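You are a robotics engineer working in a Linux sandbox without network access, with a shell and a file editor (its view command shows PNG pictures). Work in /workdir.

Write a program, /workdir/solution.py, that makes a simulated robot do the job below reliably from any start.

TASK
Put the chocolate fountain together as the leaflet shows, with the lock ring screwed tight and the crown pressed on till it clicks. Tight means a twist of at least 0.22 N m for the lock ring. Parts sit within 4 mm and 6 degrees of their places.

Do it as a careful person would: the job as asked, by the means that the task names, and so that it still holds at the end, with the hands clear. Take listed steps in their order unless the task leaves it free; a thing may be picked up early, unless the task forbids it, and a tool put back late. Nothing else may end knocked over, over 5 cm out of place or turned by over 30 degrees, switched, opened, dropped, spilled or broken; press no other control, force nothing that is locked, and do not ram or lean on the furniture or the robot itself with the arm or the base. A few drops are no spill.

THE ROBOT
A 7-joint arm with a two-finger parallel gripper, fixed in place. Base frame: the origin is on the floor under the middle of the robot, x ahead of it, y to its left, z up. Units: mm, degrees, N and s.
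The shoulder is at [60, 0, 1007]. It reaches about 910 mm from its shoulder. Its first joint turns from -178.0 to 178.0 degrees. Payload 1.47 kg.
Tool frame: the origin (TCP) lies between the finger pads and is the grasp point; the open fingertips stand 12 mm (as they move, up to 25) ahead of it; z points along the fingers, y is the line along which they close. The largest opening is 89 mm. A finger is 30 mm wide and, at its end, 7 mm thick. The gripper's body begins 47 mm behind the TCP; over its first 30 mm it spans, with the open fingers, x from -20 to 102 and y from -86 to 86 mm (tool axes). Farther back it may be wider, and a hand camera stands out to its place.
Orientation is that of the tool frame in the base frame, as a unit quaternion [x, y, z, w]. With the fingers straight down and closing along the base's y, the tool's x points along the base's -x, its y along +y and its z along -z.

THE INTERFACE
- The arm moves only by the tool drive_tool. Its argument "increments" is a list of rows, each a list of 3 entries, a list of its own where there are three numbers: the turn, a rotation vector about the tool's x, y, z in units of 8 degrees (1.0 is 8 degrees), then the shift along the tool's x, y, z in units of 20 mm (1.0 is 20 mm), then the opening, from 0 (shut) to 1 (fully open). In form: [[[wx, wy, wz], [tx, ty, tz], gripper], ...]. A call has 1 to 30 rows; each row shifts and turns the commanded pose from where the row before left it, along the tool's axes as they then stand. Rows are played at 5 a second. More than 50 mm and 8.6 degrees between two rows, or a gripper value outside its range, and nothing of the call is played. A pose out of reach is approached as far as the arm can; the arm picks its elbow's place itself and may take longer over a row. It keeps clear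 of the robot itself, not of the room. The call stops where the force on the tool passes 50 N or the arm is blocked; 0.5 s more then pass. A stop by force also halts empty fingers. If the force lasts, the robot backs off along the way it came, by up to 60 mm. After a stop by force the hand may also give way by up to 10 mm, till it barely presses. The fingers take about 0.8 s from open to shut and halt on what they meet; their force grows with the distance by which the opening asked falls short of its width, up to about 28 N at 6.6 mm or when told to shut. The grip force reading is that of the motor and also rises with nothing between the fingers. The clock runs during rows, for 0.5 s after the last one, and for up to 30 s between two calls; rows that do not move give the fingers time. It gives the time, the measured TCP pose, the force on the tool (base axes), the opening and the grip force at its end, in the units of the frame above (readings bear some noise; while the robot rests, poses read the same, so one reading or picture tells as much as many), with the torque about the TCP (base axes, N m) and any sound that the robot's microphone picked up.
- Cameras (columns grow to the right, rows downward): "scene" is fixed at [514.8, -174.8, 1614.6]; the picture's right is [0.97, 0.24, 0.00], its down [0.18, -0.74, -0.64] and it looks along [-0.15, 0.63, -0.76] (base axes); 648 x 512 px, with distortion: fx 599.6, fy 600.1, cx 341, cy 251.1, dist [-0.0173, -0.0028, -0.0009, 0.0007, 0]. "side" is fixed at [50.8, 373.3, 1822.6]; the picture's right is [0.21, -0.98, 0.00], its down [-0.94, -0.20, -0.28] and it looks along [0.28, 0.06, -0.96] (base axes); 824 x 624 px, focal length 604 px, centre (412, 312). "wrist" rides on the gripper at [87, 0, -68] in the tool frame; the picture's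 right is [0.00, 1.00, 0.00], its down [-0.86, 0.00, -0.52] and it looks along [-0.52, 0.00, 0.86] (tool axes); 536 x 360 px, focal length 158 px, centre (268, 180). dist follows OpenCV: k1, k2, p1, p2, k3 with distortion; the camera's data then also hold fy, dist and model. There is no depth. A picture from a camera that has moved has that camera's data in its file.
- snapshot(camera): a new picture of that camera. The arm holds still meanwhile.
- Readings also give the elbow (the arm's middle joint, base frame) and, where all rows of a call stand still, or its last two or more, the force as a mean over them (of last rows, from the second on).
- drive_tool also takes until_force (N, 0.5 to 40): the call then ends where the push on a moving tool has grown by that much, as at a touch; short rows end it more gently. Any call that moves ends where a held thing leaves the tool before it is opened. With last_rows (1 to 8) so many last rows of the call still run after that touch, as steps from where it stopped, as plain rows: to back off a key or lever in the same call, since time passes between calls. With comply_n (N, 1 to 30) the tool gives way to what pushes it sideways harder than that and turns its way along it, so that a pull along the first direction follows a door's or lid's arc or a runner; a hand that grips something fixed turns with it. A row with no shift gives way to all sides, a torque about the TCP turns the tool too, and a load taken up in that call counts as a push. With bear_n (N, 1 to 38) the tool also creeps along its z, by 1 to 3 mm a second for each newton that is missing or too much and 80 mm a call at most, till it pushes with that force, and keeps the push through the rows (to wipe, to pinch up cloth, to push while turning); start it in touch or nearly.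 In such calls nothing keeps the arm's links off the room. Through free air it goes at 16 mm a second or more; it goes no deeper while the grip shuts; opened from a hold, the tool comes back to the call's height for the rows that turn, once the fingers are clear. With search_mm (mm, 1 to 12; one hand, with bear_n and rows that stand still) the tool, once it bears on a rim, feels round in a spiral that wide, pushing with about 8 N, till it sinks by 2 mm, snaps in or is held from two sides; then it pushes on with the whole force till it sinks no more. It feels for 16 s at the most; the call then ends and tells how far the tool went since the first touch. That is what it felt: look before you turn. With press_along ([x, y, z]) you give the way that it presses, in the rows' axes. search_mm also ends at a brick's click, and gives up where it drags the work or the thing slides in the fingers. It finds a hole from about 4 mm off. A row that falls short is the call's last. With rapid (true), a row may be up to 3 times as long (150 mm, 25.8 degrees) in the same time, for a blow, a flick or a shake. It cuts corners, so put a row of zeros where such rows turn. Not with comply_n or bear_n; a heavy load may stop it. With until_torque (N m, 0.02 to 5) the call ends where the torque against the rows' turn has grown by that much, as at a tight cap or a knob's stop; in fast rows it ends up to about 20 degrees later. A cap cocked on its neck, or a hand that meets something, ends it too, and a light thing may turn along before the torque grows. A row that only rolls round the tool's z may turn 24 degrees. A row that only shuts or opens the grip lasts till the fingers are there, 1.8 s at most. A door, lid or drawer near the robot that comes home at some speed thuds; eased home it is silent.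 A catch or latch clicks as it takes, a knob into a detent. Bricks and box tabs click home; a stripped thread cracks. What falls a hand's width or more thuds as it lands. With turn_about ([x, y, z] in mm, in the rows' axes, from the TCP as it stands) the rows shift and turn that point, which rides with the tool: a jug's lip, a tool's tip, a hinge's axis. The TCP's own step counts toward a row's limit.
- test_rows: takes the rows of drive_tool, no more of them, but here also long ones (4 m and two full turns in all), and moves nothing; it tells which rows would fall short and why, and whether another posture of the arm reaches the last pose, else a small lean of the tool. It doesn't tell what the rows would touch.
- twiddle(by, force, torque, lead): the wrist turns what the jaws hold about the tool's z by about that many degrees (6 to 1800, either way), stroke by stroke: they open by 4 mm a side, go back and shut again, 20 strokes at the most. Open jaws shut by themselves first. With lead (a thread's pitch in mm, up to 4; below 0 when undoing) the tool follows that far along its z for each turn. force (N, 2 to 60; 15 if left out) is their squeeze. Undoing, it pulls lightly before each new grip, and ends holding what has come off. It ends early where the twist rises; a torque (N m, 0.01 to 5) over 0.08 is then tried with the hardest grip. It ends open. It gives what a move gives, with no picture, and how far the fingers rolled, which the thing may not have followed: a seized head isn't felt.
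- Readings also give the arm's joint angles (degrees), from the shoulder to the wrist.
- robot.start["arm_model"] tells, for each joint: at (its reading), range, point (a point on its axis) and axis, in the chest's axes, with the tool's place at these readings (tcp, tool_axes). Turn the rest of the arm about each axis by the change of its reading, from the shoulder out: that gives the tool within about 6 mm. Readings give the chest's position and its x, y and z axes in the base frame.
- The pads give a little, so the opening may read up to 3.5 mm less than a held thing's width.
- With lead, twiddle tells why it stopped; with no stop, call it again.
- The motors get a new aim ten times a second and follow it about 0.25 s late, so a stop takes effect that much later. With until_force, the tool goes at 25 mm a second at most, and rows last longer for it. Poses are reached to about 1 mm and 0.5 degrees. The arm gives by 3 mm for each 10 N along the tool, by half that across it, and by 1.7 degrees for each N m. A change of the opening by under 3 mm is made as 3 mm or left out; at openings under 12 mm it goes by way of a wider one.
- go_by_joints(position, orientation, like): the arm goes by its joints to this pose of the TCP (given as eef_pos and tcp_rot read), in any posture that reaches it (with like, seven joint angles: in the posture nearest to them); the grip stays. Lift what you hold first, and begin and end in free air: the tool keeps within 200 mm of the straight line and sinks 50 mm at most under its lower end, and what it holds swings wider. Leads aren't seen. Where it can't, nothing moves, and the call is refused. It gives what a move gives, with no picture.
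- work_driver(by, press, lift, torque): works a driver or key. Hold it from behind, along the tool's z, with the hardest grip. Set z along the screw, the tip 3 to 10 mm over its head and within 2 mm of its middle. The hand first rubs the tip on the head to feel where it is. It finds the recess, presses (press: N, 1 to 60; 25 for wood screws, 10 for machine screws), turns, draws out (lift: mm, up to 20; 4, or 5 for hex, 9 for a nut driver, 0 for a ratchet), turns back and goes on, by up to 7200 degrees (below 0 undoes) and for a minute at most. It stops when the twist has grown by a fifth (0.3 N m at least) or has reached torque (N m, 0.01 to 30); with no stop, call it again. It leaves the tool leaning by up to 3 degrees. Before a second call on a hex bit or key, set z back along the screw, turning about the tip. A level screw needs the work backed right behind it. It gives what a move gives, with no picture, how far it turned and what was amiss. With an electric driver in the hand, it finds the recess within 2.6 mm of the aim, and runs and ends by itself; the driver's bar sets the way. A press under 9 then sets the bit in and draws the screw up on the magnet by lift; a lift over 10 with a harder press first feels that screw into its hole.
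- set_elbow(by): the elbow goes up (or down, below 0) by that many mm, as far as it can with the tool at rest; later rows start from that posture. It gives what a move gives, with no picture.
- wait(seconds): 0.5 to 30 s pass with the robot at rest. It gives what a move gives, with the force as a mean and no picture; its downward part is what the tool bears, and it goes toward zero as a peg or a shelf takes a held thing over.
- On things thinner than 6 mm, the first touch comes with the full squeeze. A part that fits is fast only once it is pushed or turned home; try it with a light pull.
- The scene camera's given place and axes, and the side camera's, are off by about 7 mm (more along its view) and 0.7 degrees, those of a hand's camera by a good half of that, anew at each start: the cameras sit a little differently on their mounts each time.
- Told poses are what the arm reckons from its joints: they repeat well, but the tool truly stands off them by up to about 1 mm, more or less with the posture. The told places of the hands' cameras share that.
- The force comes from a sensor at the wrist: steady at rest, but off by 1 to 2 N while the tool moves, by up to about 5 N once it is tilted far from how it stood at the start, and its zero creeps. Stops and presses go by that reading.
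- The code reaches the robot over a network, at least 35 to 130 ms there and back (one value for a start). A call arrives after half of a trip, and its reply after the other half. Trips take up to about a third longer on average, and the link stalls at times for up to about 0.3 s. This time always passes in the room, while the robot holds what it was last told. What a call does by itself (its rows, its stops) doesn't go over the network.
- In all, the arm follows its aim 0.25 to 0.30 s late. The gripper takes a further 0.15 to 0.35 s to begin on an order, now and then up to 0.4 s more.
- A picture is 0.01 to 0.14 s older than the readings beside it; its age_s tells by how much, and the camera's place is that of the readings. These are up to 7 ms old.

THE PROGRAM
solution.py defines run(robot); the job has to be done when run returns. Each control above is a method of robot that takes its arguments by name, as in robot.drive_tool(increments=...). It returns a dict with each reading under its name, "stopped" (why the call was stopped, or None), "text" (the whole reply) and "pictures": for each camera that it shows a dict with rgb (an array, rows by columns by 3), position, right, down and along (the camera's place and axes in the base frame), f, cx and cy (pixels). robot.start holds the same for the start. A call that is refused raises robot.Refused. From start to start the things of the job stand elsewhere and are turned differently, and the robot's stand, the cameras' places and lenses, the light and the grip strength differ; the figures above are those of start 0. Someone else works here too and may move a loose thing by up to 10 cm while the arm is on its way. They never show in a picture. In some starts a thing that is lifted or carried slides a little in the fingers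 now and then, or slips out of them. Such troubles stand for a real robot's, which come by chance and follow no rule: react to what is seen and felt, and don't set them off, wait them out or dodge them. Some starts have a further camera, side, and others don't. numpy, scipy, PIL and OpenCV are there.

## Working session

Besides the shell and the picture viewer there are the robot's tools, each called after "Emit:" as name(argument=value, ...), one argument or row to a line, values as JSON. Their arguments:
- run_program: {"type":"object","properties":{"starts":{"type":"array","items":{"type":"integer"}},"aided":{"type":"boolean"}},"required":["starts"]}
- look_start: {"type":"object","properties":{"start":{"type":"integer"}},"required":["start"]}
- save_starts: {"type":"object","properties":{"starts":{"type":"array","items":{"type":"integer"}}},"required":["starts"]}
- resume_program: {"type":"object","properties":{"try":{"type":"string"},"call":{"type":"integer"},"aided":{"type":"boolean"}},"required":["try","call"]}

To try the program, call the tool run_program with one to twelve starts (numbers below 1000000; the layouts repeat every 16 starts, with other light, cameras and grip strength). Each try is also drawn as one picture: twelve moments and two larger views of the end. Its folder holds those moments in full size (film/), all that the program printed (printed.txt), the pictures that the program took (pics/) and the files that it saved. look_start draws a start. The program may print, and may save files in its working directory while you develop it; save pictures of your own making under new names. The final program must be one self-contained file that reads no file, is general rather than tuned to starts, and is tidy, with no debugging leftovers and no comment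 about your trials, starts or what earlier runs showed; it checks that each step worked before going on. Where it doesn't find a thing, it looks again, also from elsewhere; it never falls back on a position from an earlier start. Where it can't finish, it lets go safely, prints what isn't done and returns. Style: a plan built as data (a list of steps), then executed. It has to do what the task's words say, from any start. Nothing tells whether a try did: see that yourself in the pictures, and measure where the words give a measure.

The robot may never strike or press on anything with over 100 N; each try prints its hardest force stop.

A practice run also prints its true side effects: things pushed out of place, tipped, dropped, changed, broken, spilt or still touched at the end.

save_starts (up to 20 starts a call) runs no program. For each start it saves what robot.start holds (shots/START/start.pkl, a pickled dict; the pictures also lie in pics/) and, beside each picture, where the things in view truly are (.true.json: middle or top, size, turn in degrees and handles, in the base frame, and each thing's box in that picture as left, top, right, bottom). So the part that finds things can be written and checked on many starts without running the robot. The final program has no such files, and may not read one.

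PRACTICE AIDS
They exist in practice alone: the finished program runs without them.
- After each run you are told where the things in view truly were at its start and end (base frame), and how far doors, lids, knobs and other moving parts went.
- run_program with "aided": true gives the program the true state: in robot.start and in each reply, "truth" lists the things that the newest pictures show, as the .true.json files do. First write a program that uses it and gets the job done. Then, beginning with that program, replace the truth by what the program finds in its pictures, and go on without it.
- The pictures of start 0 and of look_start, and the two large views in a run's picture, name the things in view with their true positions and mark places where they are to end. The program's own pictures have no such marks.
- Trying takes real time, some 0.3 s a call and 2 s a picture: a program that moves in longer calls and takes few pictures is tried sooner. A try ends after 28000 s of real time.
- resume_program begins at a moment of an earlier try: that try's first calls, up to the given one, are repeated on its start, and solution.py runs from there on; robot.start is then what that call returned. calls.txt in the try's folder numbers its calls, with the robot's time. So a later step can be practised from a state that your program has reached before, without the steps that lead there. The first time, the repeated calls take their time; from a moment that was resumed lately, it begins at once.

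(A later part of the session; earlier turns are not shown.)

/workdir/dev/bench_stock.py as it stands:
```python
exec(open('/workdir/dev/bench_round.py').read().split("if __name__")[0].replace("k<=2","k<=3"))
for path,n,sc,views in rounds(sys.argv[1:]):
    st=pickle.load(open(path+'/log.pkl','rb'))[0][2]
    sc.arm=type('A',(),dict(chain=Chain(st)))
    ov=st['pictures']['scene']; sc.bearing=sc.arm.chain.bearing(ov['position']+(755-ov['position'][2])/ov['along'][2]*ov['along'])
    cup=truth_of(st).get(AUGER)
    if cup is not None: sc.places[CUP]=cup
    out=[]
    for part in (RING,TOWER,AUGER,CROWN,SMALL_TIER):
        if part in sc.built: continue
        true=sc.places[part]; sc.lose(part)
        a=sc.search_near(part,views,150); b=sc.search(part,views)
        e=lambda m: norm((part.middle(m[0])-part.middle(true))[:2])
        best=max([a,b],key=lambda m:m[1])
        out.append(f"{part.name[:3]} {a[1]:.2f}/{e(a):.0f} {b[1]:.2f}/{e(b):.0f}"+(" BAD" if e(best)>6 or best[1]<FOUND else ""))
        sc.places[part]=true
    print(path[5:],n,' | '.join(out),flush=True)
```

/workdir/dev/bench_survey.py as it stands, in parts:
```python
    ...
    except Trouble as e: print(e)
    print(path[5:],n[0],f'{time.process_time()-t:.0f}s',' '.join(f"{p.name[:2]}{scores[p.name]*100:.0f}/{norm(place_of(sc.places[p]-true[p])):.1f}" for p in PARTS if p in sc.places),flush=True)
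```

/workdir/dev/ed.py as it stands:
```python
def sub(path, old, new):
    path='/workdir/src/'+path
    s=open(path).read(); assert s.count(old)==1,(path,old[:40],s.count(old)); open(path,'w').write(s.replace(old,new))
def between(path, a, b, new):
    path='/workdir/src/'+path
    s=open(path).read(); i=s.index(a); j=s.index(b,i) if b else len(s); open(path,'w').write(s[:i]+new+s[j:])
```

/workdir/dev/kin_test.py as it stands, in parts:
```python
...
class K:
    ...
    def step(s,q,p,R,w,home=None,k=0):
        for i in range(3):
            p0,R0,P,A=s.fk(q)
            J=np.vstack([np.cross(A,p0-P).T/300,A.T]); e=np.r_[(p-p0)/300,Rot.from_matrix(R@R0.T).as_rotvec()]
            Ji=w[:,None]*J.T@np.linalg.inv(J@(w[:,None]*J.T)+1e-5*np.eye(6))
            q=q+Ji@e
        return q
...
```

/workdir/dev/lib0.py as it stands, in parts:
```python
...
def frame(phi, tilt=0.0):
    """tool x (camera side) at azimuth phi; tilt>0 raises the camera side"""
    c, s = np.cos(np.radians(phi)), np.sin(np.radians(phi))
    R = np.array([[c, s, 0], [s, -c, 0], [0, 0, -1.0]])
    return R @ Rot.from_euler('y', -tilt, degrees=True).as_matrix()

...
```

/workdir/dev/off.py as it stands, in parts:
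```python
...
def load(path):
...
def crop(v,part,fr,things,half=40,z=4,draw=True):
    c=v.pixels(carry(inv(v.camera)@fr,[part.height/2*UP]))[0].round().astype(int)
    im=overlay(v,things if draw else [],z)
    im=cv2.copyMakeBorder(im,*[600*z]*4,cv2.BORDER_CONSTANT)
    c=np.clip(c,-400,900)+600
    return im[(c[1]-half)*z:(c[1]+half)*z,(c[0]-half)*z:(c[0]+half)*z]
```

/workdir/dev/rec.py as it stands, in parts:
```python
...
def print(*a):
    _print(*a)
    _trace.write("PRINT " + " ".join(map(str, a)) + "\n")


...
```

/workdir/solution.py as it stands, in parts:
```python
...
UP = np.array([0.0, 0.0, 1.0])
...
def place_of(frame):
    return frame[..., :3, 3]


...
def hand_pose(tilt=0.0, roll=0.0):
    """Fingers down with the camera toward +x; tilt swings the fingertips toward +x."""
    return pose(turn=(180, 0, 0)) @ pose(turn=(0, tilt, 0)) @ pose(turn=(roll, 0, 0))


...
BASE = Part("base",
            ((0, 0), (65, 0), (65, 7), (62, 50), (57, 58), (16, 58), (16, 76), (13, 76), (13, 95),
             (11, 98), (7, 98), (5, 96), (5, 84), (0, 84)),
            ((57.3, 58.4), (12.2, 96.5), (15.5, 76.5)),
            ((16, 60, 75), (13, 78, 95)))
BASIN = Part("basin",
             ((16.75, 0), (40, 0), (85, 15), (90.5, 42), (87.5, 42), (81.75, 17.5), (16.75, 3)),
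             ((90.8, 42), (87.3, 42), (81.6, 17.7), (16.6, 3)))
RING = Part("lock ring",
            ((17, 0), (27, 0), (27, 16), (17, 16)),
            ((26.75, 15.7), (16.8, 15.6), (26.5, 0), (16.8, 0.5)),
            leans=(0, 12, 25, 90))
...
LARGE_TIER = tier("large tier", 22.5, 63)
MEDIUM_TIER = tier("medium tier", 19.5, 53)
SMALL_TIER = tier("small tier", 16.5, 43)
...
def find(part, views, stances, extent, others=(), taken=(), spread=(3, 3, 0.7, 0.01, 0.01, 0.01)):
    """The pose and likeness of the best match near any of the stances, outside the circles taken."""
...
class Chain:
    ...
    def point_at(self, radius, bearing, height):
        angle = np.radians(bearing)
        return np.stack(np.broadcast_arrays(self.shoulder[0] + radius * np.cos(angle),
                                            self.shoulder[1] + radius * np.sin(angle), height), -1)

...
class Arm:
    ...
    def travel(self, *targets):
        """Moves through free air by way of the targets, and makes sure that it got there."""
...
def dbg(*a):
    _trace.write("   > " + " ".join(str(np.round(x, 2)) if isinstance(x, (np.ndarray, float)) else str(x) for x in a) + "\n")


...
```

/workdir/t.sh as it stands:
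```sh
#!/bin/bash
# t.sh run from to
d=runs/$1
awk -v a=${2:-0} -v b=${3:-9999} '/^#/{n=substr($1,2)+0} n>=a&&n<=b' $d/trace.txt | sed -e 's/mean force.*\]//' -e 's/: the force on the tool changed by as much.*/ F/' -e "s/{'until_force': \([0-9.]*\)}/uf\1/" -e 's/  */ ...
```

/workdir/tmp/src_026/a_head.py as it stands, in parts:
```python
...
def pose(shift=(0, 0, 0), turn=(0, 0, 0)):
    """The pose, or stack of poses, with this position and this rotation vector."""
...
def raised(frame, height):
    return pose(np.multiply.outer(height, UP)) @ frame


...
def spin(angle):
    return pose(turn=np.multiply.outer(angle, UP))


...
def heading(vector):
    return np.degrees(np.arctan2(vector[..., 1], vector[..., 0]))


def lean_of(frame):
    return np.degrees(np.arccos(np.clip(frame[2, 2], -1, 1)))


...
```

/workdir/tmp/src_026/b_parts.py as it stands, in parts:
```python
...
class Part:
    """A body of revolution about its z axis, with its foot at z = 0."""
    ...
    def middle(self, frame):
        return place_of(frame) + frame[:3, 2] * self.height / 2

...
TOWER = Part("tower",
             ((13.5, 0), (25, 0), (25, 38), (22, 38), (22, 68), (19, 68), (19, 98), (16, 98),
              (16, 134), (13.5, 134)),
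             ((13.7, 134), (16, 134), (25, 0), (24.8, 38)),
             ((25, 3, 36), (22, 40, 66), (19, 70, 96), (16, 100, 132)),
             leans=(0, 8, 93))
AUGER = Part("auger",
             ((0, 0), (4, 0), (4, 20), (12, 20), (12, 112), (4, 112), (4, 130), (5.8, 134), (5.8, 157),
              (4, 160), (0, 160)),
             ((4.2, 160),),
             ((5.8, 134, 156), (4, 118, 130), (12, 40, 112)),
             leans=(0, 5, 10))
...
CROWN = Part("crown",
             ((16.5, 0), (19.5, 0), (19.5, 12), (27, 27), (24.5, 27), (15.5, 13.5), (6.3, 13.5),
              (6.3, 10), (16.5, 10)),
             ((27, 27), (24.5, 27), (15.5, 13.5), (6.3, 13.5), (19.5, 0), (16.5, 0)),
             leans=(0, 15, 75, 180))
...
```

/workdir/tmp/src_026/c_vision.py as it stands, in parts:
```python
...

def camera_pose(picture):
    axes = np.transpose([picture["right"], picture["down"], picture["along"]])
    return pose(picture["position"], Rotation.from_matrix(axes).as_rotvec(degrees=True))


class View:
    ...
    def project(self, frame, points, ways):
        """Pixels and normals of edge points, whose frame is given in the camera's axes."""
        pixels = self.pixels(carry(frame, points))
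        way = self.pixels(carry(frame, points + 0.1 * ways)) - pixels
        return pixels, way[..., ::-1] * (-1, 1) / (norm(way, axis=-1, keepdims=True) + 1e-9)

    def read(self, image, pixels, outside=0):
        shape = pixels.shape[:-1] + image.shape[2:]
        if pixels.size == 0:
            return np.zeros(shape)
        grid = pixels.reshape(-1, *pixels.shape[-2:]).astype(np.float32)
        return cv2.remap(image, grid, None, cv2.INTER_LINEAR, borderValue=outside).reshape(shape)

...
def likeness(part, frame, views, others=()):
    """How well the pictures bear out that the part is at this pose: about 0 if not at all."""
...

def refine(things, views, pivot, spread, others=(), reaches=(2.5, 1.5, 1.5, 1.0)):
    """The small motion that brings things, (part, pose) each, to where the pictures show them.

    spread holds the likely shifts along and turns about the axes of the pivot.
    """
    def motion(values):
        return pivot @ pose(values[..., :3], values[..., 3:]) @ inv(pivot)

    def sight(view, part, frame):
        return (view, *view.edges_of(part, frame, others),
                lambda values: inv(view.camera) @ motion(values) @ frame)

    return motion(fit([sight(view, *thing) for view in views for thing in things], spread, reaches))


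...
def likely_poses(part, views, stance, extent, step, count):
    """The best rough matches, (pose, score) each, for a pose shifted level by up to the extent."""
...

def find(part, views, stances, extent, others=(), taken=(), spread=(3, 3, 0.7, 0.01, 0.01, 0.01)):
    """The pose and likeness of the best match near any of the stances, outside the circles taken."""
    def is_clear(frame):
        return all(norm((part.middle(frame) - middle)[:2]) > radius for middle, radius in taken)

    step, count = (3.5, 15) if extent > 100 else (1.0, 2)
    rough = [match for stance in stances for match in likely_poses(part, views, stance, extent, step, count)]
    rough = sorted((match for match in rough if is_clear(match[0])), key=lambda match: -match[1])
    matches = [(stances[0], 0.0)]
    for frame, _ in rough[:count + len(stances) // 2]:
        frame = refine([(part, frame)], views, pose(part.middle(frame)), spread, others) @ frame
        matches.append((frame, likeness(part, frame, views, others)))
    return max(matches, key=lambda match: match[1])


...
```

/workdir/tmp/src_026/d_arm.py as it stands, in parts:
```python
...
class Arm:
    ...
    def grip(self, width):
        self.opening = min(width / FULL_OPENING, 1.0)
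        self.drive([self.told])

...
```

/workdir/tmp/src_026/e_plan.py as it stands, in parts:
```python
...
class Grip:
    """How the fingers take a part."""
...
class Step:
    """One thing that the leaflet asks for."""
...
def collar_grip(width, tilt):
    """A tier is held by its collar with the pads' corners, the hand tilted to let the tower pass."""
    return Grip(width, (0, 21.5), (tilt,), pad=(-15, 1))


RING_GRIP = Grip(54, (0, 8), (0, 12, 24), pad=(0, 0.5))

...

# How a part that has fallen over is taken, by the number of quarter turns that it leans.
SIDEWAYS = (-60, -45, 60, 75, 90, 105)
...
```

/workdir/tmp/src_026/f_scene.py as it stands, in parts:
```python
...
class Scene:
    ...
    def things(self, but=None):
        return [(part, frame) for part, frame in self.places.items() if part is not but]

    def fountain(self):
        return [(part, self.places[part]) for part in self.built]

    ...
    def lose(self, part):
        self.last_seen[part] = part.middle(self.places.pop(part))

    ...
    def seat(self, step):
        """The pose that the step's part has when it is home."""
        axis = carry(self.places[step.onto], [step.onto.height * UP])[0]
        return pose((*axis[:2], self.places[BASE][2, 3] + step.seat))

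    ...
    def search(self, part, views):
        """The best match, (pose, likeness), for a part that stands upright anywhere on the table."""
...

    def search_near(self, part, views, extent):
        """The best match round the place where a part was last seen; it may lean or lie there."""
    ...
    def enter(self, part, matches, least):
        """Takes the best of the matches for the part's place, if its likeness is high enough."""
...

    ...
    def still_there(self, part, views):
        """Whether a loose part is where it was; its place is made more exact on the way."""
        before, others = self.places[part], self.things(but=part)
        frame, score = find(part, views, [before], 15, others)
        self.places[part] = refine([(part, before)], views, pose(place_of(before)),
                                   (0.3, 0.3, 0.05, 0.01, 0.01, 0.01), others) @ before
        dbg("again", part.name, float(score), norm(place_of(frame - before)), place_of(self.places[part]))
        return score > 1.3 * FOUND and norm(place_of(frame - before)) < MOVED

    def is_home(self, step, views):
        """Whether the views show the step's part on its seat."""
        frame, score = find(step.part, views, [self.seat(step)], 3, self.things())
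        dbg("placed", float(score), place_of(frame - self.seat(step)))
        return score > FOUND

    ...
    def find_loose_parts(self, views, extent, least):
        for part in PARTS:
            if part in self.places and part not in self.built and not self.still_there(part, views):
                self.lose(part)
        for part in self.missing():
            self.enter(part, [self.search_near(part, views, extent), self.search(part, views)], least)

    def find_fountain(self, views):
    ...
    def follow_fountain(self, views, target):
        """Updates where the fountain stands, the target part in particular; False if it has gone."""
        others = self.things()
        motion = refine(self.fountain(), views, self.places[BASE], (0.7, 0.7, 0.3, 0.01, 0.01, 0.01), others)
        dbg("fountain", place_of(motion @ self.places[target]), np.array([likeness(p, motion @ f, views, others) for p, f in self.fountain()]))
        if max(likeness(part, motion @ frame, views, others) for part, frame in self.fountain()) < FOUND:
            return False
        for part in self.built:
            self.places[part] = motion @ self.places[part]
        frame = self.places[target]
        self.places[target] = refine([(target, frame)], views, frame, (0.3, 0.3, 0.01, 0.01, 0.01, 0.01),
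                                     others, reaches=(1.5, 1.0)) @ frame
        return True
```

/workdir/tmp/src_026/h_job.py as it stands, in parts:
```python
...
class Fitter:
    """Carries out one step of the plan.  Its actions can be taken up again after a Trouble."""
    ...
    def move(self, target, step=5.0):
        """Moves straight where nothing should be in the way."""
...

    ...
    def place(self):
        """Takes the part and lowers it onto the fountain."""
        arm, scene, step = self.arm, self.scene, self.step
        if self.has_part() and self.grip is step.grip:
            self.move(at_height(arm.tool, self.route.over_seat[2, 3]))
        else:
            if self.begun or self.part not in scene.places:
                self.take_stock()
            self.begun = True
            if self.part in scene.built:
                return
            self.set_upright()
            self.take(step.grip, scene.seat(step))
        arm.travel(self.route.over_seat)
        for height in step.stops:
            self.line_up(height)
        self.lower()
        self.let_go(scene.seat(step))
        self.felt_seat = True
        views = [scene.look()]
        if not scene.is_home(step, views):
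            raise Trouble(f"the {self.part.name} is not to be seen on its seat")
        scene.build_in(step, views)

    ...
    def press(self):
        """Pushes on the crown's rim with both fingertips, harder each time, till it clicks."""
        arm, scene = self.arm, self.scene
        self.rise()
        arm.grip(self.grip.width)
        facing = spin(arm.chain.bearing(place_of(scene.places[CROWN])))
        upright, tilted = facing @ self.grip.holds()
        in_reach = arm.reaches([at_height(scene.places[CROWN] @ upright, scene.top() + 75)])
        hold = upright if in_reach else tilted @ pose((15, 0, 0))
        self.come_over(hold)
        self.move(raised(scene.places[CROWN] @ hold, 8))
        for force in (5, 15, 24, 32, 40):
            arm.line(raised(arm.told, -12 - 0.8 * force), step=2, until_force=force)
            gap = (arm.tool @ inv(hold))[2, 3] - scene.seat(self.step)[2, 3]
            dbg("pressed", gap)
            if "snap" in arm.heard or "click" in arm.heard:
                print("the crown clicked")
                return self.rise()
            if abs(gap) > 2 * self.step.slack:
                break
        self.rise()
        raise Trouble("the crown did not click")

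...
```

```bash
cd /workdir && cat > dev/press.py <<'EOF'
import sys,glob,re
for p in sorted(sum([glob.glob(f'runs/{r}*') for r in sys.argv[1:]],[])):
    try: t=open(p+'/trace.txt').read()
    except: continue
    if 'STEP press' not in t: continue
    t=t[t.index('STEP press'):]
    print(p[5:],'TILT' if 'fall short' in t else '', re.search(r' w([0-9.]+)',t)[1],':',' '.join(f"{f}N w{w}{'*' if 'snap' in r else ''}" for f,w,r in re.findall(r"until_force': (\d+)} .* w([0-9.]+) (.*)",t) if f not in '56'))
EOF
python3 dev/press.py 00 01 02 | awk '{printf "%s; ", $0} END{print ""}' | fold -w 220
```

```text
016_start0 TILT 40.7 : 15N w40.7*; 016_start1  40.8 : 15N w40.8 24N w48.0*; 016_start2  41.1 : 15N w34.7 24N w49.3*; 016_start3  41.2 : 15N w36.7 24N w40.9*; 016_start5  40.7 : 15N w40.7 24N w36.3 32N w39.1*; 016_start7 
 40.9 : 15N w40.9 24N w35.1 32N w38.3*; 017_start10  40.9 : 15N w41.2 24N w40.0*; 017_start11  40.3 : 15N w40.7 24N w35.7*; 017_start12  40.3 : 15N w40.3 24N w35.3 32N w38.0*; 017_start13  41.2 : 15N w31.5 24N w46.0 32N 
w40.5*; 017_start14  40.9 : 15N w40.9 24N w36.0*; 017_start15  41.1 : 15N w31.2 24N w40.7*; 017_start4  41.3 : 15N w33.1 24N w31.6*; 017_start6  41.0 : 15N w41.0 24N w49.1*; 017_start8  40.7 : 15N w41.2 24N w50.8*; 018_s
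tart8  41.2 : 15N w31.2*; 019_start10  40.9 : 15N w41.2 24N w36.0*; 019_start8  41.2 : 15N w33.2*; 020_start4  41.7 : 15N w46.8*; 021_start8  41.2 : 15N w31.6 24N w43.5*; 022_start10  41.2 : 15N w31.3 24N w40.0*; 022_sta
rt12  40.3 : 15N w40.9 24N w31.7 32N w47.2*; 022_start3  41.2 : 15N w36.1 24N w42.8 32N w48.7*; 023_start12  40.9 : 15N w40.9 24N w43.9 32N w39.2*; 023_start3  41.2 : 15N w41.2 24N w49.6*; 024_start14  40.9 : 15N w40.9 2
4N w48.8*; 024_start5  40.7 : 15N w40.7 24N w36.1 32N w41.2*; 024_start9  40.8 : 15N w40.8 24N w41.2 32N w50.8*; 025_start1000  41.2 : 15N w41.2 24N w49.6*; 025_start1001  40.8 : 15N w40.8 24N w48.8*; 025_start1002  40.9
 : 15N w40.9 24N w39.7*; 025_start1003  40.8 : 15N w40.8 24N w35.5*; 025_start1004  40.3 : 15N w40.3 24N w38.3*; 025_start1005  41.2 : 15N w31.4 24N w45.9*; 025_start1006  40.8 : 15N w40.8 24N w48.4*; 025_start1007  40.8
 : 15N w40.8 24N w40.8*; 026_start2000 TILT 41.2 : 15N w31.6 24N w42.4 15N w40.7 24N w37.2*; 026_start2001  41.1 : 15N w38.1 24N w37.4*; 026_start2002  40.8 : 15N w40.8 24N w36.5*; 026_start2003  41.2 : 15N w37.6 24N w50
.4 32N w37.6*; 026_start2004  40.5 : 15N w40.8 24N w41.1*; 026_start2005  40.3 : 15N w40.3 24N w39.2*; 026_start2006  41.2 : 15N w35.1 24N w37.2*; 026_start2007  41.3 : 15N w31.7 24N w47.7*; 026_start2012  40.4 : 15N w40
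.4 24N w35.2*; 026_start2013  41.2 : 15N w31.6 24N w49.6*; 026_start2014  40.8 : 15N w40.8 24N w48.4*; 026_start2015  41.2 : 15N w40.7 24N w37.5*; 
```

```bash
cd /workdir && grep -E "search|calibrated" runs/026_start2002/trace.txt | sed -n 7,22p | cut -c1-150; W=160 ./t.sh 026_start2002 160 188 | grep -v "^#"; python3 - <<'EOF'
import pickle,cv2,numpy as np
L=pickle.load(open(f'/workdir/runs/026_start2002/log.pkl','rb'))
sn={i:r['pictures']['wrist']['rgb'] for i,(n,k,r) in enumerate(L) if n=='snapshot'}
k=list(sn)
cv2.imwrite('/workdir/tmp/a.png',np.hstack([sn[k[7]],sn[166]])[:,:,::-1])
EOF
```

```text
   > search crown 0.17 [343.93 350.45 760.09]
   > search tower 0.14 [339.39 433.1  760.3 ]
   > search auger 0.27 [ 551.41 -138.33  761.95]
   > calibrated [ 85.67   0.45 -63.87] table 754.23
   > search basin 0.42 [501.94 409.49 759.28]
   > search crown 0.23 [340.76 351.68 759.88]
   > search tower 0.19 [336.54 434.26 759.78]
   > search auger 0.33 [ 551.71 -136.28  761.07]
   > calibrated [ 85.69   1.21 -63.85] table 754.1
   > search tower 0.19 [336.52 434.76 759.73]
   > calibrated [ 85.72   1.21 -63.83] table 754.18
   > search auger 0.15 [ 947.6  -262.65  759.47]
 > sunk -0.69
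 > placed 0.01 [-0.62 1.13 0.02]
PRINT trouble: the auger is not to be seen on its seat
 > landmark 0.35 [456.6 80.52 813.03]
 > placed 0.12 [0.31 -0.34 -0.44]
 > again large tier 0.41 0.4 [519.1 -248.62 760.07]
 > again medium tier 0.4 0.28 [362.69 -244.22 760.12]
 > again small tier 0.41 0.53 [411.54 -128.39 760.11]
 > again crown 0.26 0.98 [341.29 351.84 760.22]
 > again auger 0.12 1.2 [457.02 79.42 837.11]
 > near auger 0.1 [540.5 21.8 833.6] 11.1 upright 0.0
 > search auger 0.15 [947.6 -262.65 759.47]
 > fountain [456.34 80.39 836.98] [0. 0.45 0.21 0.24 0.11]
 > STEP place the large tier
 > route large tier 0 61.57 90.0 5.21 [-31. 17. 14. 123. 49. 84. -143.]
```

View /workdir/tmp/a.png

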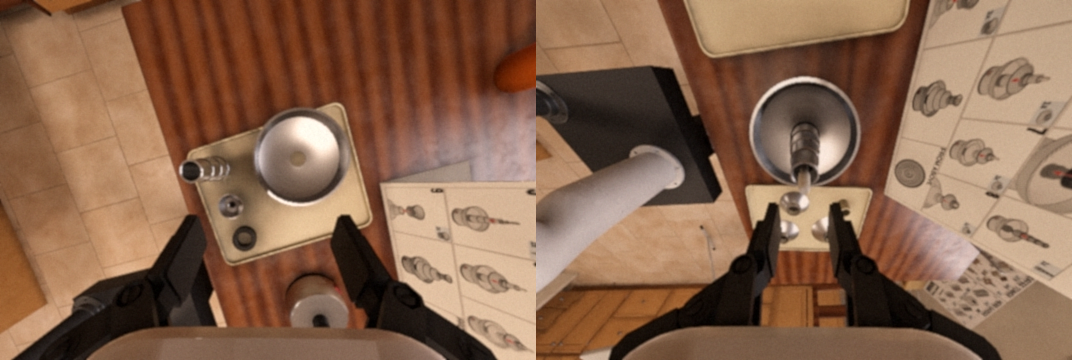

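```bash
cd /workdir && cat > tmp/e.py <<'EOF'
exec(open('dev/ed.py').read())
sub('f_scene.py', '''            self.enter(part, [self.search_near(part, views, extent), self.search(part, views)], least)
''', '''            matches = [self.search_near(part, views, extent)]
            if part is not AUGER:  # which can stand nowhere but in its cup
                matches.append(self.search(part, views))
            self.enter(part, matches, least)
''')
sub('h_job.py', '''        self.move(raised(scene.places[CROWN] @ hold, 8))
        for force in (5, 15, 24, 32, 40):
''', '''        for force in (5, 15, 24, 32, 40):
            self.move(raised(scene.places[CROWN] @ hold, 8))
            arm.grip(self.grip.width)
''')
EOF
python3 tmp/e.py
cat > dev/bench_near.py <<'EOF'
s=open('/workdir/dev/bench_survey.py').read()
s=s[:s.index("    print(path[5:],n[0]")]+'''    out=[]
    for part in (AUGER,TOWER,CROWN):
        tr=sc.places[part]; sc.lose(part); f,v=sc.search_near(part,vs,150)
        sc.places[Part('x',part.outline,())]=tr; f2,v2=sc.search_near(part,vs,150); sc.places={p:q for p,q in sc.places.items() if p.name!='x'}
        sc.places[part]=tr
        out.append(f"{part.name} {v:.2f}/{norm(part.middle(f)-part.middle(tr)):.0f} lean {lean_of(f):.0f} false {v2:.2f}")
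    print(path[5:],' | '.join(out),flush=True)
'''
exec(s)
EOF
(timeout 570 python3 dev/bench_near.py 0 0 026_start2000 026_start2001 026_start2002 026_start2006 > tmp/o1.txt 2>&1 &  timeout 570 python3 dev/bench_near.py 0 0 025_start1004 025_start1005 026_start2007 026_start2014 > tmp/o2.txt 2>&1; wait); cat tmp/o1.txt tmp/o2.txt
```

```text
026_start2000 auger 0.30/1 lean 0 false 0.21 | tower 0.25/1 lean 0 false 0.12 | crown 0.26/0 lean 0 false 0.22
026_start2001 auger 0.21/1 lean 0 false 0.12 | tower 0.31/1 lean 0 false 0.09 | crown 0.35/0 lean 0 false 0.16
026_start2002 auger 0.25/1 lean 0 false 0.11 | tower 0.19/1 lean 0 false 0.09 | crown 0.24/0 lean 0 false 0.17
026_start2006 auger 0.29/1 lean 0 false 0.15 | tower 0.17/1 lean 0 false 0.10 | crown 0.32/0 lean 0 false 0.30
025_start1004 auger 0.27/1 lean 0 false 0.18 | tower 0.20/0 lean 0 false 0.09 | crown 0.35/0 lean 0 false 0.16
025_start1005 auger 0.28/0 lean 0 false 0.11 | tower 0.22/0 lean 0 false 0.09 | crown 0.24/1 lean 0 false 0.22
026_start2007 auger 0.26/0 lean 0 false 0.11 | tower 0.30/0 lean 0 false 0.08 | crown 0.37/0 lean 0 false 0.27
026_start2014 auger 0.27/1 lean 0 false 0.15 | tower 0.22/1 lean 0 false 0.11 | crown 0.30/0 lean 0 false 0.18
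```

```bash
cd /workdir && sed -i 's/for part in (AUGER,TOWER,CROWN)/for part in (RING,CROWN,SMALL_TIER)/; s/false {v2:.2f}"/false {v2:.2f} at {(part.middle(f2)-part.middle(tr)).round()} lean {lean_of(f2):.0f}"/' dev/bench_near.py && cat >> dev/bench_near.py <<'EOF'
EOF
python3 - <<'EOF'
s=open('/workdir/dev/bench_near.py').read()
s=s.replace("        sc.places[part]=tr\n","        sc.places[part]=tr\n        if part is CROWN: cv2.imwrite('tmp/f_'+path[-4:]+'.png',np.hstack([crop(v_,part,f2,[(part,f2)],half=32,z=2) for v_ in vs[3:]]))\n")
open('/workdir/dev/bench_near.py','w').write(s)
EOF
(timeout 570 python3 dev/bench_near.py 0 0 026_start2000 026_start2006 > tmp/o1.txt 2>&1 &  timeout 570 python3 dev/bench_near.py 0 0 025_start1005 026_start2007 > tmp/o2.txt 2>&1; wait); cat tmp/o1.txt tmp/o2.txt; python3 -c "
import cv2,numpy as np
cv2.imwrite('tmp/a.png',np.vstack([cv2.imread(f'tmp/f_{s}.png') for s in (2000,2006,1005,2007)]))"
```

```text
026_start2000 lock ring 0.45/0 lean 0 false 0.38 at [-36. -57.  23.] lean 88 | crown 0.26/0 lean 0 false 0.22 at [-96. -42.   3.] lean 77 | small tier 0.47/0 lean 0 false 0.05 at [-89. -49.   9.] lean 22
026_start2006 lock ring 0.38/0 lean 0 false 0.35 at [-110.   18.   17.] lean 84 | crown 0.32/0 lean 0 false 0.30 at [-32. -31.  12.] lean 79 | small tier 0.45/0 lean 0 false 0.05 at [-78. -56.   5.] lean 7
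025_start1005 lock ring 0.42/0 lean 0 false 0.17 at [-134.   43.   14.] lean 92 | crown 0.24/1 lean 0 false 0.22 at [-59. -40.   8.] lean 71 | small tier 0.42/0 lean 0 false 0.04 at [-84. -51.   1.] lean 0
026_start2007 lock ring 0.52/1 lean 0 false 0.17 at [-133.   50.   21.] lean 82 | crown 0.37/0 lean 0 false 0.27 at [   7. -110.   15.] lean 71 | small tier 0.49/0 lean 0 false 0.04 at [-37. -96.   0.] lean 0
```

View /workdir/tmp/a.png

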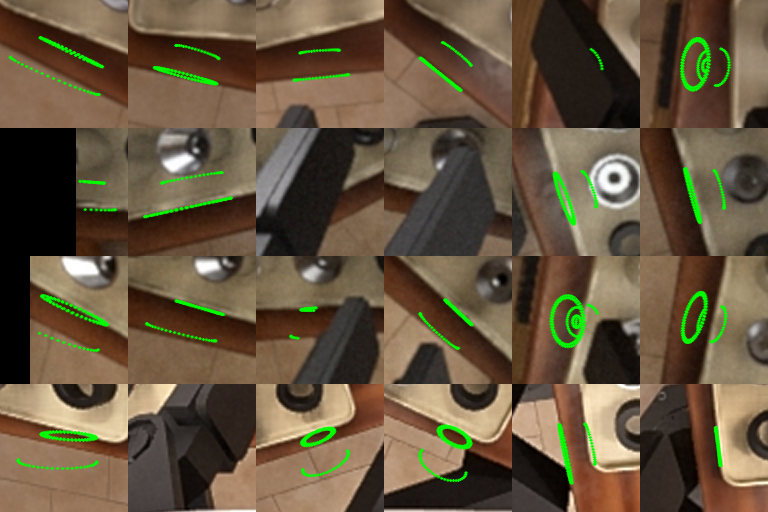

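```bash
cd /workdir && cat > tmp/e.py <<'EOF'
exec(open('dev/ed.py').read())
sub('c_vision.py', '''def refine(things''', '''def distinctness(part, frame, views, others):
    """The likeness, less what a long straight edge lends a part on its side anywhere along it."""
    beside = [0.0]
    if 45 < lean_of(frame) < 135:
        ways = spin(heading(frame[:3, 2]) + np.arange(0, 360, 90))[:, :3, 0]
        shifts = pose(max(2 * part.radius, part.height) * ways)
        beside += [likeness(part, shift @ frame, views, others) for shift in shifts]
    return likeness(part, frame, views, others) - max(beside)


def refine(things''')
sub('c_vision.py', "matches.append((frame, likeness(part, frame, views, others)))", "matches.append((frame, distinctness(part, frame, views, others)))")
EOF
python3 tmp/e.py; sed -i 's/for part in (RING,CROWN,SMALL_TIER)/for part in (RING,CROWN)/' dev/bench_near.py; sed -i 's/for part in (RING,TOWER,AUGER,CROWN,SMALL_TIER)/for part in eval(os.environ["P"])/; s/"k<=3"/"k<=9"/' dev/bench_stock.py
(timeout 570 python3 dev/bench_near.py 0 0 026_start2000 026_start2006 025_start1005 026_start2007 026_start2002 > tmp/o1.txt 2>&1 &  (P="RING,CROWN" timeout 330 python3 dev/bench_stock.py 021_start8; P="TOWER," timeout 240 python3 dev/bench_stock.py 024_start9 024_start5 023_start3 023_start12 ) > tmp/o2.txt 2>&1; wait); cat tmp/o1.txt tmp/o2.txt
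```

```text
025_start1005 lock ring 0.42/0 lean 0 false 0.13 at [-133.   40.   14.] lean 92 | crown 0.24/1 lean 0 false 0.09 at [   3. -113.    5.] lean 68
026_start2000 lock ring 0.45/0 lean 0 false 0.22 at [-31. -63.  12.] lean 91 | crown 0.26/0 lean 0 false 0.19 at [ 50. -92.   3.] lean 78
026_start2002 lock ring 0.43/1 lean 0 false 0.16 at [ 62. 126.  11.] lean 86 | crown 0.24/0 lean 0 false 0.17 at [-28. -91.   2.] lean 81
026_start2006 lock ring 0.38/0 lean 0 false 0.18 at [-115.   19.   16.] lean 89 | crown 0.32/0 lean 0 false 0.13 at [ -10. -101.    5.] lean 74
021_start8 64 loc 0.52/1 0.52/1 | cro 0.48/0 0.48/0
021_start8 100 loc 0.45/1 0.07/453 | cro 0.47/0 0.47/0
021_start8 139 loc 0.51/0 0.51/0 | cro 0.46/0 0.47/0
021_start8 366 cro 0.36/1 0.13/6
021_start8 402 cro 0.24/0 0.10/749
021_start8 438 cro 0.47/1 0.46/1
023_start12 53 tow 0.28/1 0.27/1
023_start12 147 tow 0.28/1 0.28/2
023_start12 183 tow 0.18/2 0.07/428
023_start12 219 tow 0.36/1 0.37/1
023_start12 299 
023_start12 358 
023_start3 126 tow 0.25/2 0.09/472
023_start3 163 tow 0.35/0 0.35/0
024_start5 55 tow 0.33/1 0.35/0
024_start5 157 tow 0.30/1 0.09/593
024_start5 195 tow 0.35/1 0.36/1
024_start9 129 tow 0.26/2 0.05/502
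```

```bash
cd /workdir && cat > tmp/e.py <<'EOF'
exec(open('dev/ed.py').read())
sub('f_scene.py', '''        frame, score = find(step.part, views, [self.seat(step)], 3, self.things())
        dbg("placed", float(score), place_of(frame - self.seat(step)))
''', '''        _, score = find(step.part, views, [self.seat(step)], 3, self.things())
        dbg("placed", float(score), place_of(_ - self.seat(step)))
''')
EOF
python3 tmp/e.py; ./build.sh final; awk 'length>105{print FILENAME": "FNR": "length": "$0}' solution.py; python3 -m pyflakes solution.py 2>&1 | head; grep -n "dbg\|truth\|open(" solution.py; python3 - <<'EOF'
import ast,re
s=open('/workdir/solution.py').read(); t=ast.parse(s)
names=[n.name for n in ast.walk(t) if isinstance(n,(ast.FunctionDef,ast.ClassDef))]+[x.id for n in t.body if isinstance(n,ast.Assign) for x in n.targets]
print('unused:',[n for n in names if len(re.findall(r'\b'+n+r'\b',s))<2])
for f in ast.walk(t):
    if isinstance(f,ast.FunctionDef):
        st={n.id for n in ast.walk(f) if isinstance(n,ast.Name) and isinstance(n.ctx,ast.Store)}|{a.arg for a in f.args.args}
        ld={n.id for n in ast.walk(f) if isinstance(n,ast.Name) and isinstance(n.ctx,ast.Load)}
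        if st-ld-{'_','self'}: print(f.name,st-ld)
at={n.attr for n in ast.walk(t) if isinstance(n,ast.Attribute) and isinstance(n.ctx,ast.Store)}-{n.attr for n in ast.walk(t) if isinstance(n,ast.Attribute) and isinstance(n.ctx,ast.Load)}
print(at)
EOF
tail -c 200 solution.py | cat -A | tail -4
```

```text
1288 solution.py
solution.py: 294: 111:         along, across = (np.sqrt(np.einsum("...i,...i", d, d)) for d in (du * nu + dv * nv, du * nv - dv * nu))
solution.py: 417: 109:             pixels, normals = view.project(*(a.astype(np.float32) for a in (frames, points[few], ways[few])))
solution.py: 435: 109:     rough = [match for stance in stances for match in likely_poses(part, views, stance, extent, step, count)]
solution.py: 647: 109:         return np.array([pose((0, side * radius, z)) @ hand_pose(tilt, -side * self.roll) @ inv(self.contact)
solution.py: 680: 113:     Step("place", AUGER, Grip(12, (0, 144), (0, 10, 20, 30), play=0), TOWER, 82, 12, stops=(155, 125), mouth=20),
solution.py: 705: 106: SWEEP = [(-36, 450, -50, 30), (-55, 520, -30, 25), (-28, 560, 0, 25), (-18, 480, 35, 20), (0, 420, 0, 35),
solution.py: 757: 111:         return pose(self.arm.chain.point_at(radius, bearing, height)) @ spin(bearing + swing) @ hand_pose(tilt)
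solution.py: 893: 109:         motion = refine(self.fountain(), views, self.places[BASE], (0.7, 0.7, 0.3, 0.01, 0.01, 0.01), others)
solution.py: 1014: 107:         return self.arm.opening == 0 and abs(self.arm.width - self.grip.width) < 3.5 + self.grip.width / 25
solution.py: 1030: 109:         return pose(place_of(seat) + (height + self.step.mouth) * UP, upright) @ pose(-mouth) @ self.arm.tool
python3.13: No module named pyflakes
unused: ['__str__']
set()
        carry_out(robot, lambda: arm.travel(scene.rest_pose()))$
    print("not done: " + ", ".join(map(str, to_do)) if to_do else "the fountain is put together")$
$
$
```

```bash
cd /workdir && cat > tmp/e.py <<'EOF'
exec(open('dev/ed.py').read())
sub('c_vision.py', '''        along, across = (np.sqrt(np.einsum("...i,...i", d, d)) for d in (du * nu + dv * nv, du * nv - dv * nu))
''', '''        along, across = (np.sqrt(np.einsum("...i,...i", change, change))
                         for change in (du * nu + dv * nv, du * nv - dv * nu))
''')
sub('c_vision.py', '''            pixels, normals = view.project(*(a.astype(np.float32) for a in (frames, points[few], ways[few])))
''', '''            pixels, normals = view.project(*map(np.float32, (frames, points[few], ways[few])))
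''')
sub('c_vision.py', '''    rough = [match for stance in stances for match in likely_poses(part, views, stance, extent, step, count)]
    rough = sorted((match for match in rough if is_clear(match[0])), key=lambda match: -match[1])
''', '''    rough = [match for stance in stances
             for match in likely_poses(part, views, stance, extent, step, count) if is_clear(match[0])]
    rough.sort(key=lambda match: -match[1])
''')
sub('e_plan.py', '''        return np.array([pose((0, side * radius, z)) @ hand_pose(tilt, -side * self.roll) @ inv(self.contact)
                         for tilt in self.tilts for side in ((-1, 1) if radius else (1,))])
''', '''        contacts = [pose((0, side * radius, z)) @ hand_pose(tilt, -side * self.roll)
                    for tilt in self.tilts for side in ((-1, 1) if radius else (1,))]
        return np.array(contacts) @ inv(self.contact)
''')
between('e_plan.py', '''RING_GRIP = ''', '''# How a part that has fallen''', '''BASIN_GRIP = Grip(5.6, (86.5, 32), tilts=(0,), roll=16.5, play=0.6)
RING_GRIP = Grip(54, (0, 8), tilts=(0, 12, 24), pad=(0, 0.5))
TOWER_GRIP = Grip(32, (0, 118), tilts=(0, 10, 20, 30))
AUGER_GRIP = Grip(12, (0, 144), tilts=(0, 10, 20, 30), play=0)
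CROWN_GRIP = Grip(54, (0, 26.5), tilts=(0, 10, 20))
TIPS_ON_RIM = Grip(41, (0, 27), tilts=(0, 15), pad=(0, 0))

PLAN = [
    Step("place", BASIN, BASIN_GRIP, BASE, seat=58, slack=8, stops=(90, 60)),
    Step("place", RING, RING_GRIP, BASE, seat=71, slack=3, stops=(46, 15)),
    Step("screw", RING, RING_GRIP, BASE, seat=62, slack=3),
    Step("place", TOWER, TOWER_GRIP, BASE, seat=78, slack=9, stops=(70, 28)),
    Step("place", AUGER, AUGER_GRIP, TOWER, seat=82, slack=12, stops=(155, 125), mouth=20),
    Step("place", LARGE_TIER, collar_grip(52, 63), TOWER, seat=98, slack=9, stops=(160, 106, 38), mouth=17),
    Step("place", MEDIUM_TIER, collar_grip(46, 50), TOWER, seat=130, slack=9, stops=(128, 74, 38), mouth=17),
    Step("place", SMALL_TIER, collar_grip(40, 45), TOWER, seat=162, slack=9, stops=(96, 42), mouth=17),
    Step("place", CROWN, CROWN_GRIP, TOWER, seat=203.5, slack=4.5, stops=(52, 17)),
    Step("press", CROWN, TIPS_ON_RIM, TOWER, seat=202, slack=3),
]

''')
sub('e_plan.py', '''SWEEP = [(-36, 450, -50, 30), (-55, 520, -30, 25), (-28, 560, 0, 25), (-18, 480, 35, 20), (0, 420, 0, 35),
''', '''SWEEP = [(-36, 450, -50, 30), (-55, 520, -30, 25), (-28, 560, 0, 25), (-18, 480, 35, 20),
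         (0, 420, 0, 35),
''')
sub('f_scene.py', '''        return pose(self.arm.chain.point_at(radius, bearing, height)) @ spin(bearing + swing) @ hand_pose(tilt)
''', '''        point = self.arm.chain.point_at(radius, bearing, height)
        return pose(point) @ spin(bearing + swing) @ hand_pose(tilt)
''')
sub('f_scene.py', '''        others = self.things()
        motion = refine(self.fountain(), views, self.places[BASE], (0.7, 0.7, 0.3, 0.01, 0.01, 0.01), others)
''', '''        others = self.things()
        motion = refine(self.fountain(), views, self.places[BASE], (0.7, 0.7, 0.3, *NO_TURN), others)
''')
sub('f_scene.py', "(0.3, 0.3, 0.01, 0.01, 0.01, 0.01)", "(0.3, 0.3, 0.01, *NO_TURN)")
sub('f_scene.py', "(0.3, 0.3, 0.05, 0.01, 0.01, 0.01)", "(0.3, 0.3, 0.05, *NO_TURN)")
sub('c_vision.py', "(3, 3, 0.7, 0.01, 0.01, 0.01)", "(3, 3, 0.7, *NO_TURN)")
sub('c_vision.py', '''def camera_pose(''', '''NO_TURN = (0.01, 0.01, 0.01)  # spread of the turns of a part that stands


def camera_pose(''')
sub('h_job.py', '''        return self.arm.opening == 0 and abs(self.arm.width - self.grip.width) < 3.5 + self.grip.width / 25
''', '''        width = self.grip.width
        return self.arm.opening == 0 and abs(self.arm.width - width) < 3.5 + width / 25
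''')
sub('h_job.py', '''        return pose(place_of(seat) + (height + self.step.mouth) * UP, upright) @ pose(-mouth) @ self.arm.tool
''', '''        target = place_of(seat) + (height + self.step.mouth) * UP
        return pose(target, upright) @ pose(-mouth) @ self.arm.tool
''')
sub('h_job.py', '''        arm.travel(self.route.over_seat)
        for height in step.stops:
''', '''        arm.travel(self.route.over_seat)
        arm.heard = ""
        for height in step.stops:
''')
EOF
python3 tmp/e.py
cat > build.sh <<'EOF'
#!/bin/bash
cd /workdir
if [ "$1" = final ]; then printf '%s\n' "$(cat src/[a-z]_*.py | grep -v '^\s*dbg(')" > solution.py; else cat src/[a-z]_*.py dev/rec.py > solution.py; fi
python3 -m py_compile solution.py && wc -l solution.py
EOF
cat > tmp/sab.py <<'EOF'


_check_hold = Fitter.check_hold
_done = set()
SAB = {(479, 516): {"basin": (-50, 45), "small tier": (-20, 15)},
       (458, 81): {"lock ring": (60, -50), "auger": (0, 12)},
       (395, 341): {"basin": (20, -15), "tower": (-30, 60), "crown": (50, 0)}}


def _sab(self):
    view = _check_hold(self)
    arm, scene, part = self.arm, self.scene, self.part
    b = scene.first_seen[BASE]
    key = min(SAB, key=lambda k: norm(b[:2] - k))
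    if part.name in SAB[key] and part not in _done:
        _done.add(part)
        for p in scene.built:
            scene.places[p] = pose((*SAB[key][part.name], 0)) @ scene.places[p]
        print("belief shifted at", part.name)
    return view


Fitter.check_hold = _sab
EOF
./sab.sh tmp/s1.py
```

```text
(no output)
```

Emit:
run_program(
  starts=[2000,2002,2003],
  aided=true,
)

```text
start 2000: the program ran to its end; ended at 643 s after 330 calls; force stops 0; side effects: none; picture: runs/027_start2000/film.png
truly, at the start (base frame, mm): chocolate fountain base middle [479.0, 516.0, 804.0], turned -164.0 degrees; fountain basin middle [243.0, 753.0, 782.0], turned 31.0 degrees; fountain tower middle [122.0, 639.0, 828.0], turned -38.0 degrees; auger middle [640.0, 420.0, 841.0], turned -47.0 degrees; large fountain tier middle [702.0, 321.0, 777.0], turned -47.0 degrees; medium fountain tier middle [594.0, 208.0, 777.0], turned -47.0 degrees; small fountain tier middle [541.0, 322.0, 777.0], turned -47.0 degrees; lock ring middle [252.0, 539.0, 769.0], turned -38.0 degrees; fountain crown middle [187.0, 589.0, 774.0], turned -38.0 degrees; fountain tier tray middle [618.0, 297.0, 778.0], turned -47.0 degrees
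truly, at the end (base frame, mm): chocolate fountain base middle [479.0, 516.0, 804.0], turned -164.0 degrees; fountain basin middle [480.0, 516.0, 834.0], turned 7.0 degrees; fountain tower middle [480.0, 516.0, 900.0], turned -92.0 degrees; auger middle [479.0, 515.0, 917.0], turned -26.0 degrees; large fountain tier middle [479.0, 516.0, 869.0], turned -4.0 degrees; medium fountain tier middle [480.0, 517.0, 901.0], turned -29.0 degrees; small fountain tier middle [480.0, 516.0, 933.0], turned -44.0 degrees; lock ring middle [479.0, 516.0, 825.0], turned -87.0 degrees; fountain crown middle [480.0, 516.0, 970.0], turned -119.0 degrees; fountain tier tray middle [618.0, 297.0, 778.0], turned -47.0 degrees
belief shifted at basin
trouble: the fountain was not where it had been
lock ring tightened with 0.45 N m
belief shifted at small tier
trouble: stopped in row 9: the force on the tool changed by as much as was asked; the commanded pose now lies on the row's line, as far along as the tool got
trouble: the fountain was not where it had been
the crown clicked
the fountain is put together

start 2002: the program ran to its end; ended at 685 s after 358 calls; force stops 0; side effects: none; picture: runs/027_start2002/film.png
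truly, at the start (base frame, mm): chocolate fountain base middle [458.0, 81.0, 804.0], turned 118.0 degrees; fountain basin middle [502.0, 409.0, 782.0], turned 2.0 degrees; fountain tower middle [338.0, 434.0, 828.0], turned -87.0 degrees; auger middle [551.0, -136.0, 841.0], turned -95.0 degrees; large fountain tier middle [519.0, -249.0, 777.0], turned -95.0 degrees; medium fountain tier middle [363.0, -244.0, 777.0], turned -95.0 degrees; small fountain tier middle [412.0, -128.0, 777.0], turned -95.0 degrees; lock ring middle [345.0, 270.0, 769.0], turned -87.0 degrees; fountain crown middle [341.0, 352.0, 774.0], turned -87.0 degrees; fountain tier tray middle [445.0, -201.0, 778.0], turned -95.0 degrees
truly, at the end (base frame, mm): chocolate fountain base middle [457.0, 81.0, 804.0], turned 116.0 degrees; fountain basin middle [456.0, 81.0, 834.0], turned 19.0 degrees; fountain tower middle [456.0, 81.0, 900.0], turned -133.0 degrees; auger middle [456.0, 81.0, 917.0], turned -69.0 degrees; large fountain tier middle [456.0, 81.0, 869.0], turned -55.0 degrees; medium fountain tier middle [457.0, 81.0, 901.0], turned -45.0 degrees; small fountain tier middle [457.0, 82.0, 933.0], turned -63.0 degrees; lock ring middle [457.0, 81.0, 825.0], turned -127.0 degrees; fountain crown middle [456.0, 81.0, 970.0], turned -127.0 degrees; fountain tier tray middle [445.0, -201.0, 778.0], turned -95.0 degrees
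belief shifted at lock ring
trouble: the fountain was not where it had been
lock ring tightened with 0.59 N m
belief shifted at auger
trouble: the auger is not to be seen on its seat
trouble: the small tier is not where it was
the crown clicked
the fountain is put together

start 2003: the program ran to its end; ended at 738 s after 373 calls; force stops 0; side effects: none; picture: runs/027_start2003/film.png
truly, at the start (base frame, mm): chocolate fountain base middle [395.0, 341.0, 804.0], turned -98.0 degrees; fountain basin middle [220.0, 552.0, 782.0], turned -38.0 degrees; fountain tower middle [54.0, 472.0, 828.0], turned -38.0 degrees; auger middle [574.0, 255.0, 841.0], turned -35.0 degrees; large fountain tier middle [656.0, 172.0, 777.0], turned -35.0 degrees; medium fountain tier middle [575.0, 38.0, 777.0], turned -35.0 degrees; small fountain tier middle [498.0, 137.0, 777.0], turned -35.0 degrees; lock ring middle [184.0, 372.0, 769.0], turned -38.0 degrees; fountain crown middle [119.0, 422.0, 774.0], turned -38.0 degrees; fountain basin tray middle [186.0, 509.0, 763.0], turned -38.0 degrees
truly, at the end (base frame, mm): chocolate fountain base middle [394.0, 342.0, 804.0], turned -100.0 degrees; fountain basin middle [394.0, 341.0, 834.0], turned -43.0 degrees; fountain tower middle [395.0, 342.0, 900.0], turned -82.0 degrees; auger middle [394.0, 342.0, 917.0], turned -15.0 degrees; large fountain tier middle [395.0, 342.0, 869.0], turned 10.0 degrees; medium fountain tier middle [396.0, 342.0, 901.0], turned 7.0 degrees; small fountain tier middle [395.0, 342.0, 933.0], turned -7.0 degrees; lock ring middle [395.0, 342.0, 825.0], turned -74.0 degrees; fountain crown middle [395.0, 342.0, 970.0], turned -75.0 degrees; fountain tier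 tray middle [579.0, 130.0, 778.0], turned -35.0 degrees
belief shifted at basin
trouble: the fountain was not where it had been
trouble: the lock ring is not where it was
lock ring tightened with 0.66 N m
belief shifted at tower
trouble: the fountain was not where it had been
belief shifted at crown
trouble: the fountain was not where it had been
the crown clicked
the fountain is put together
```

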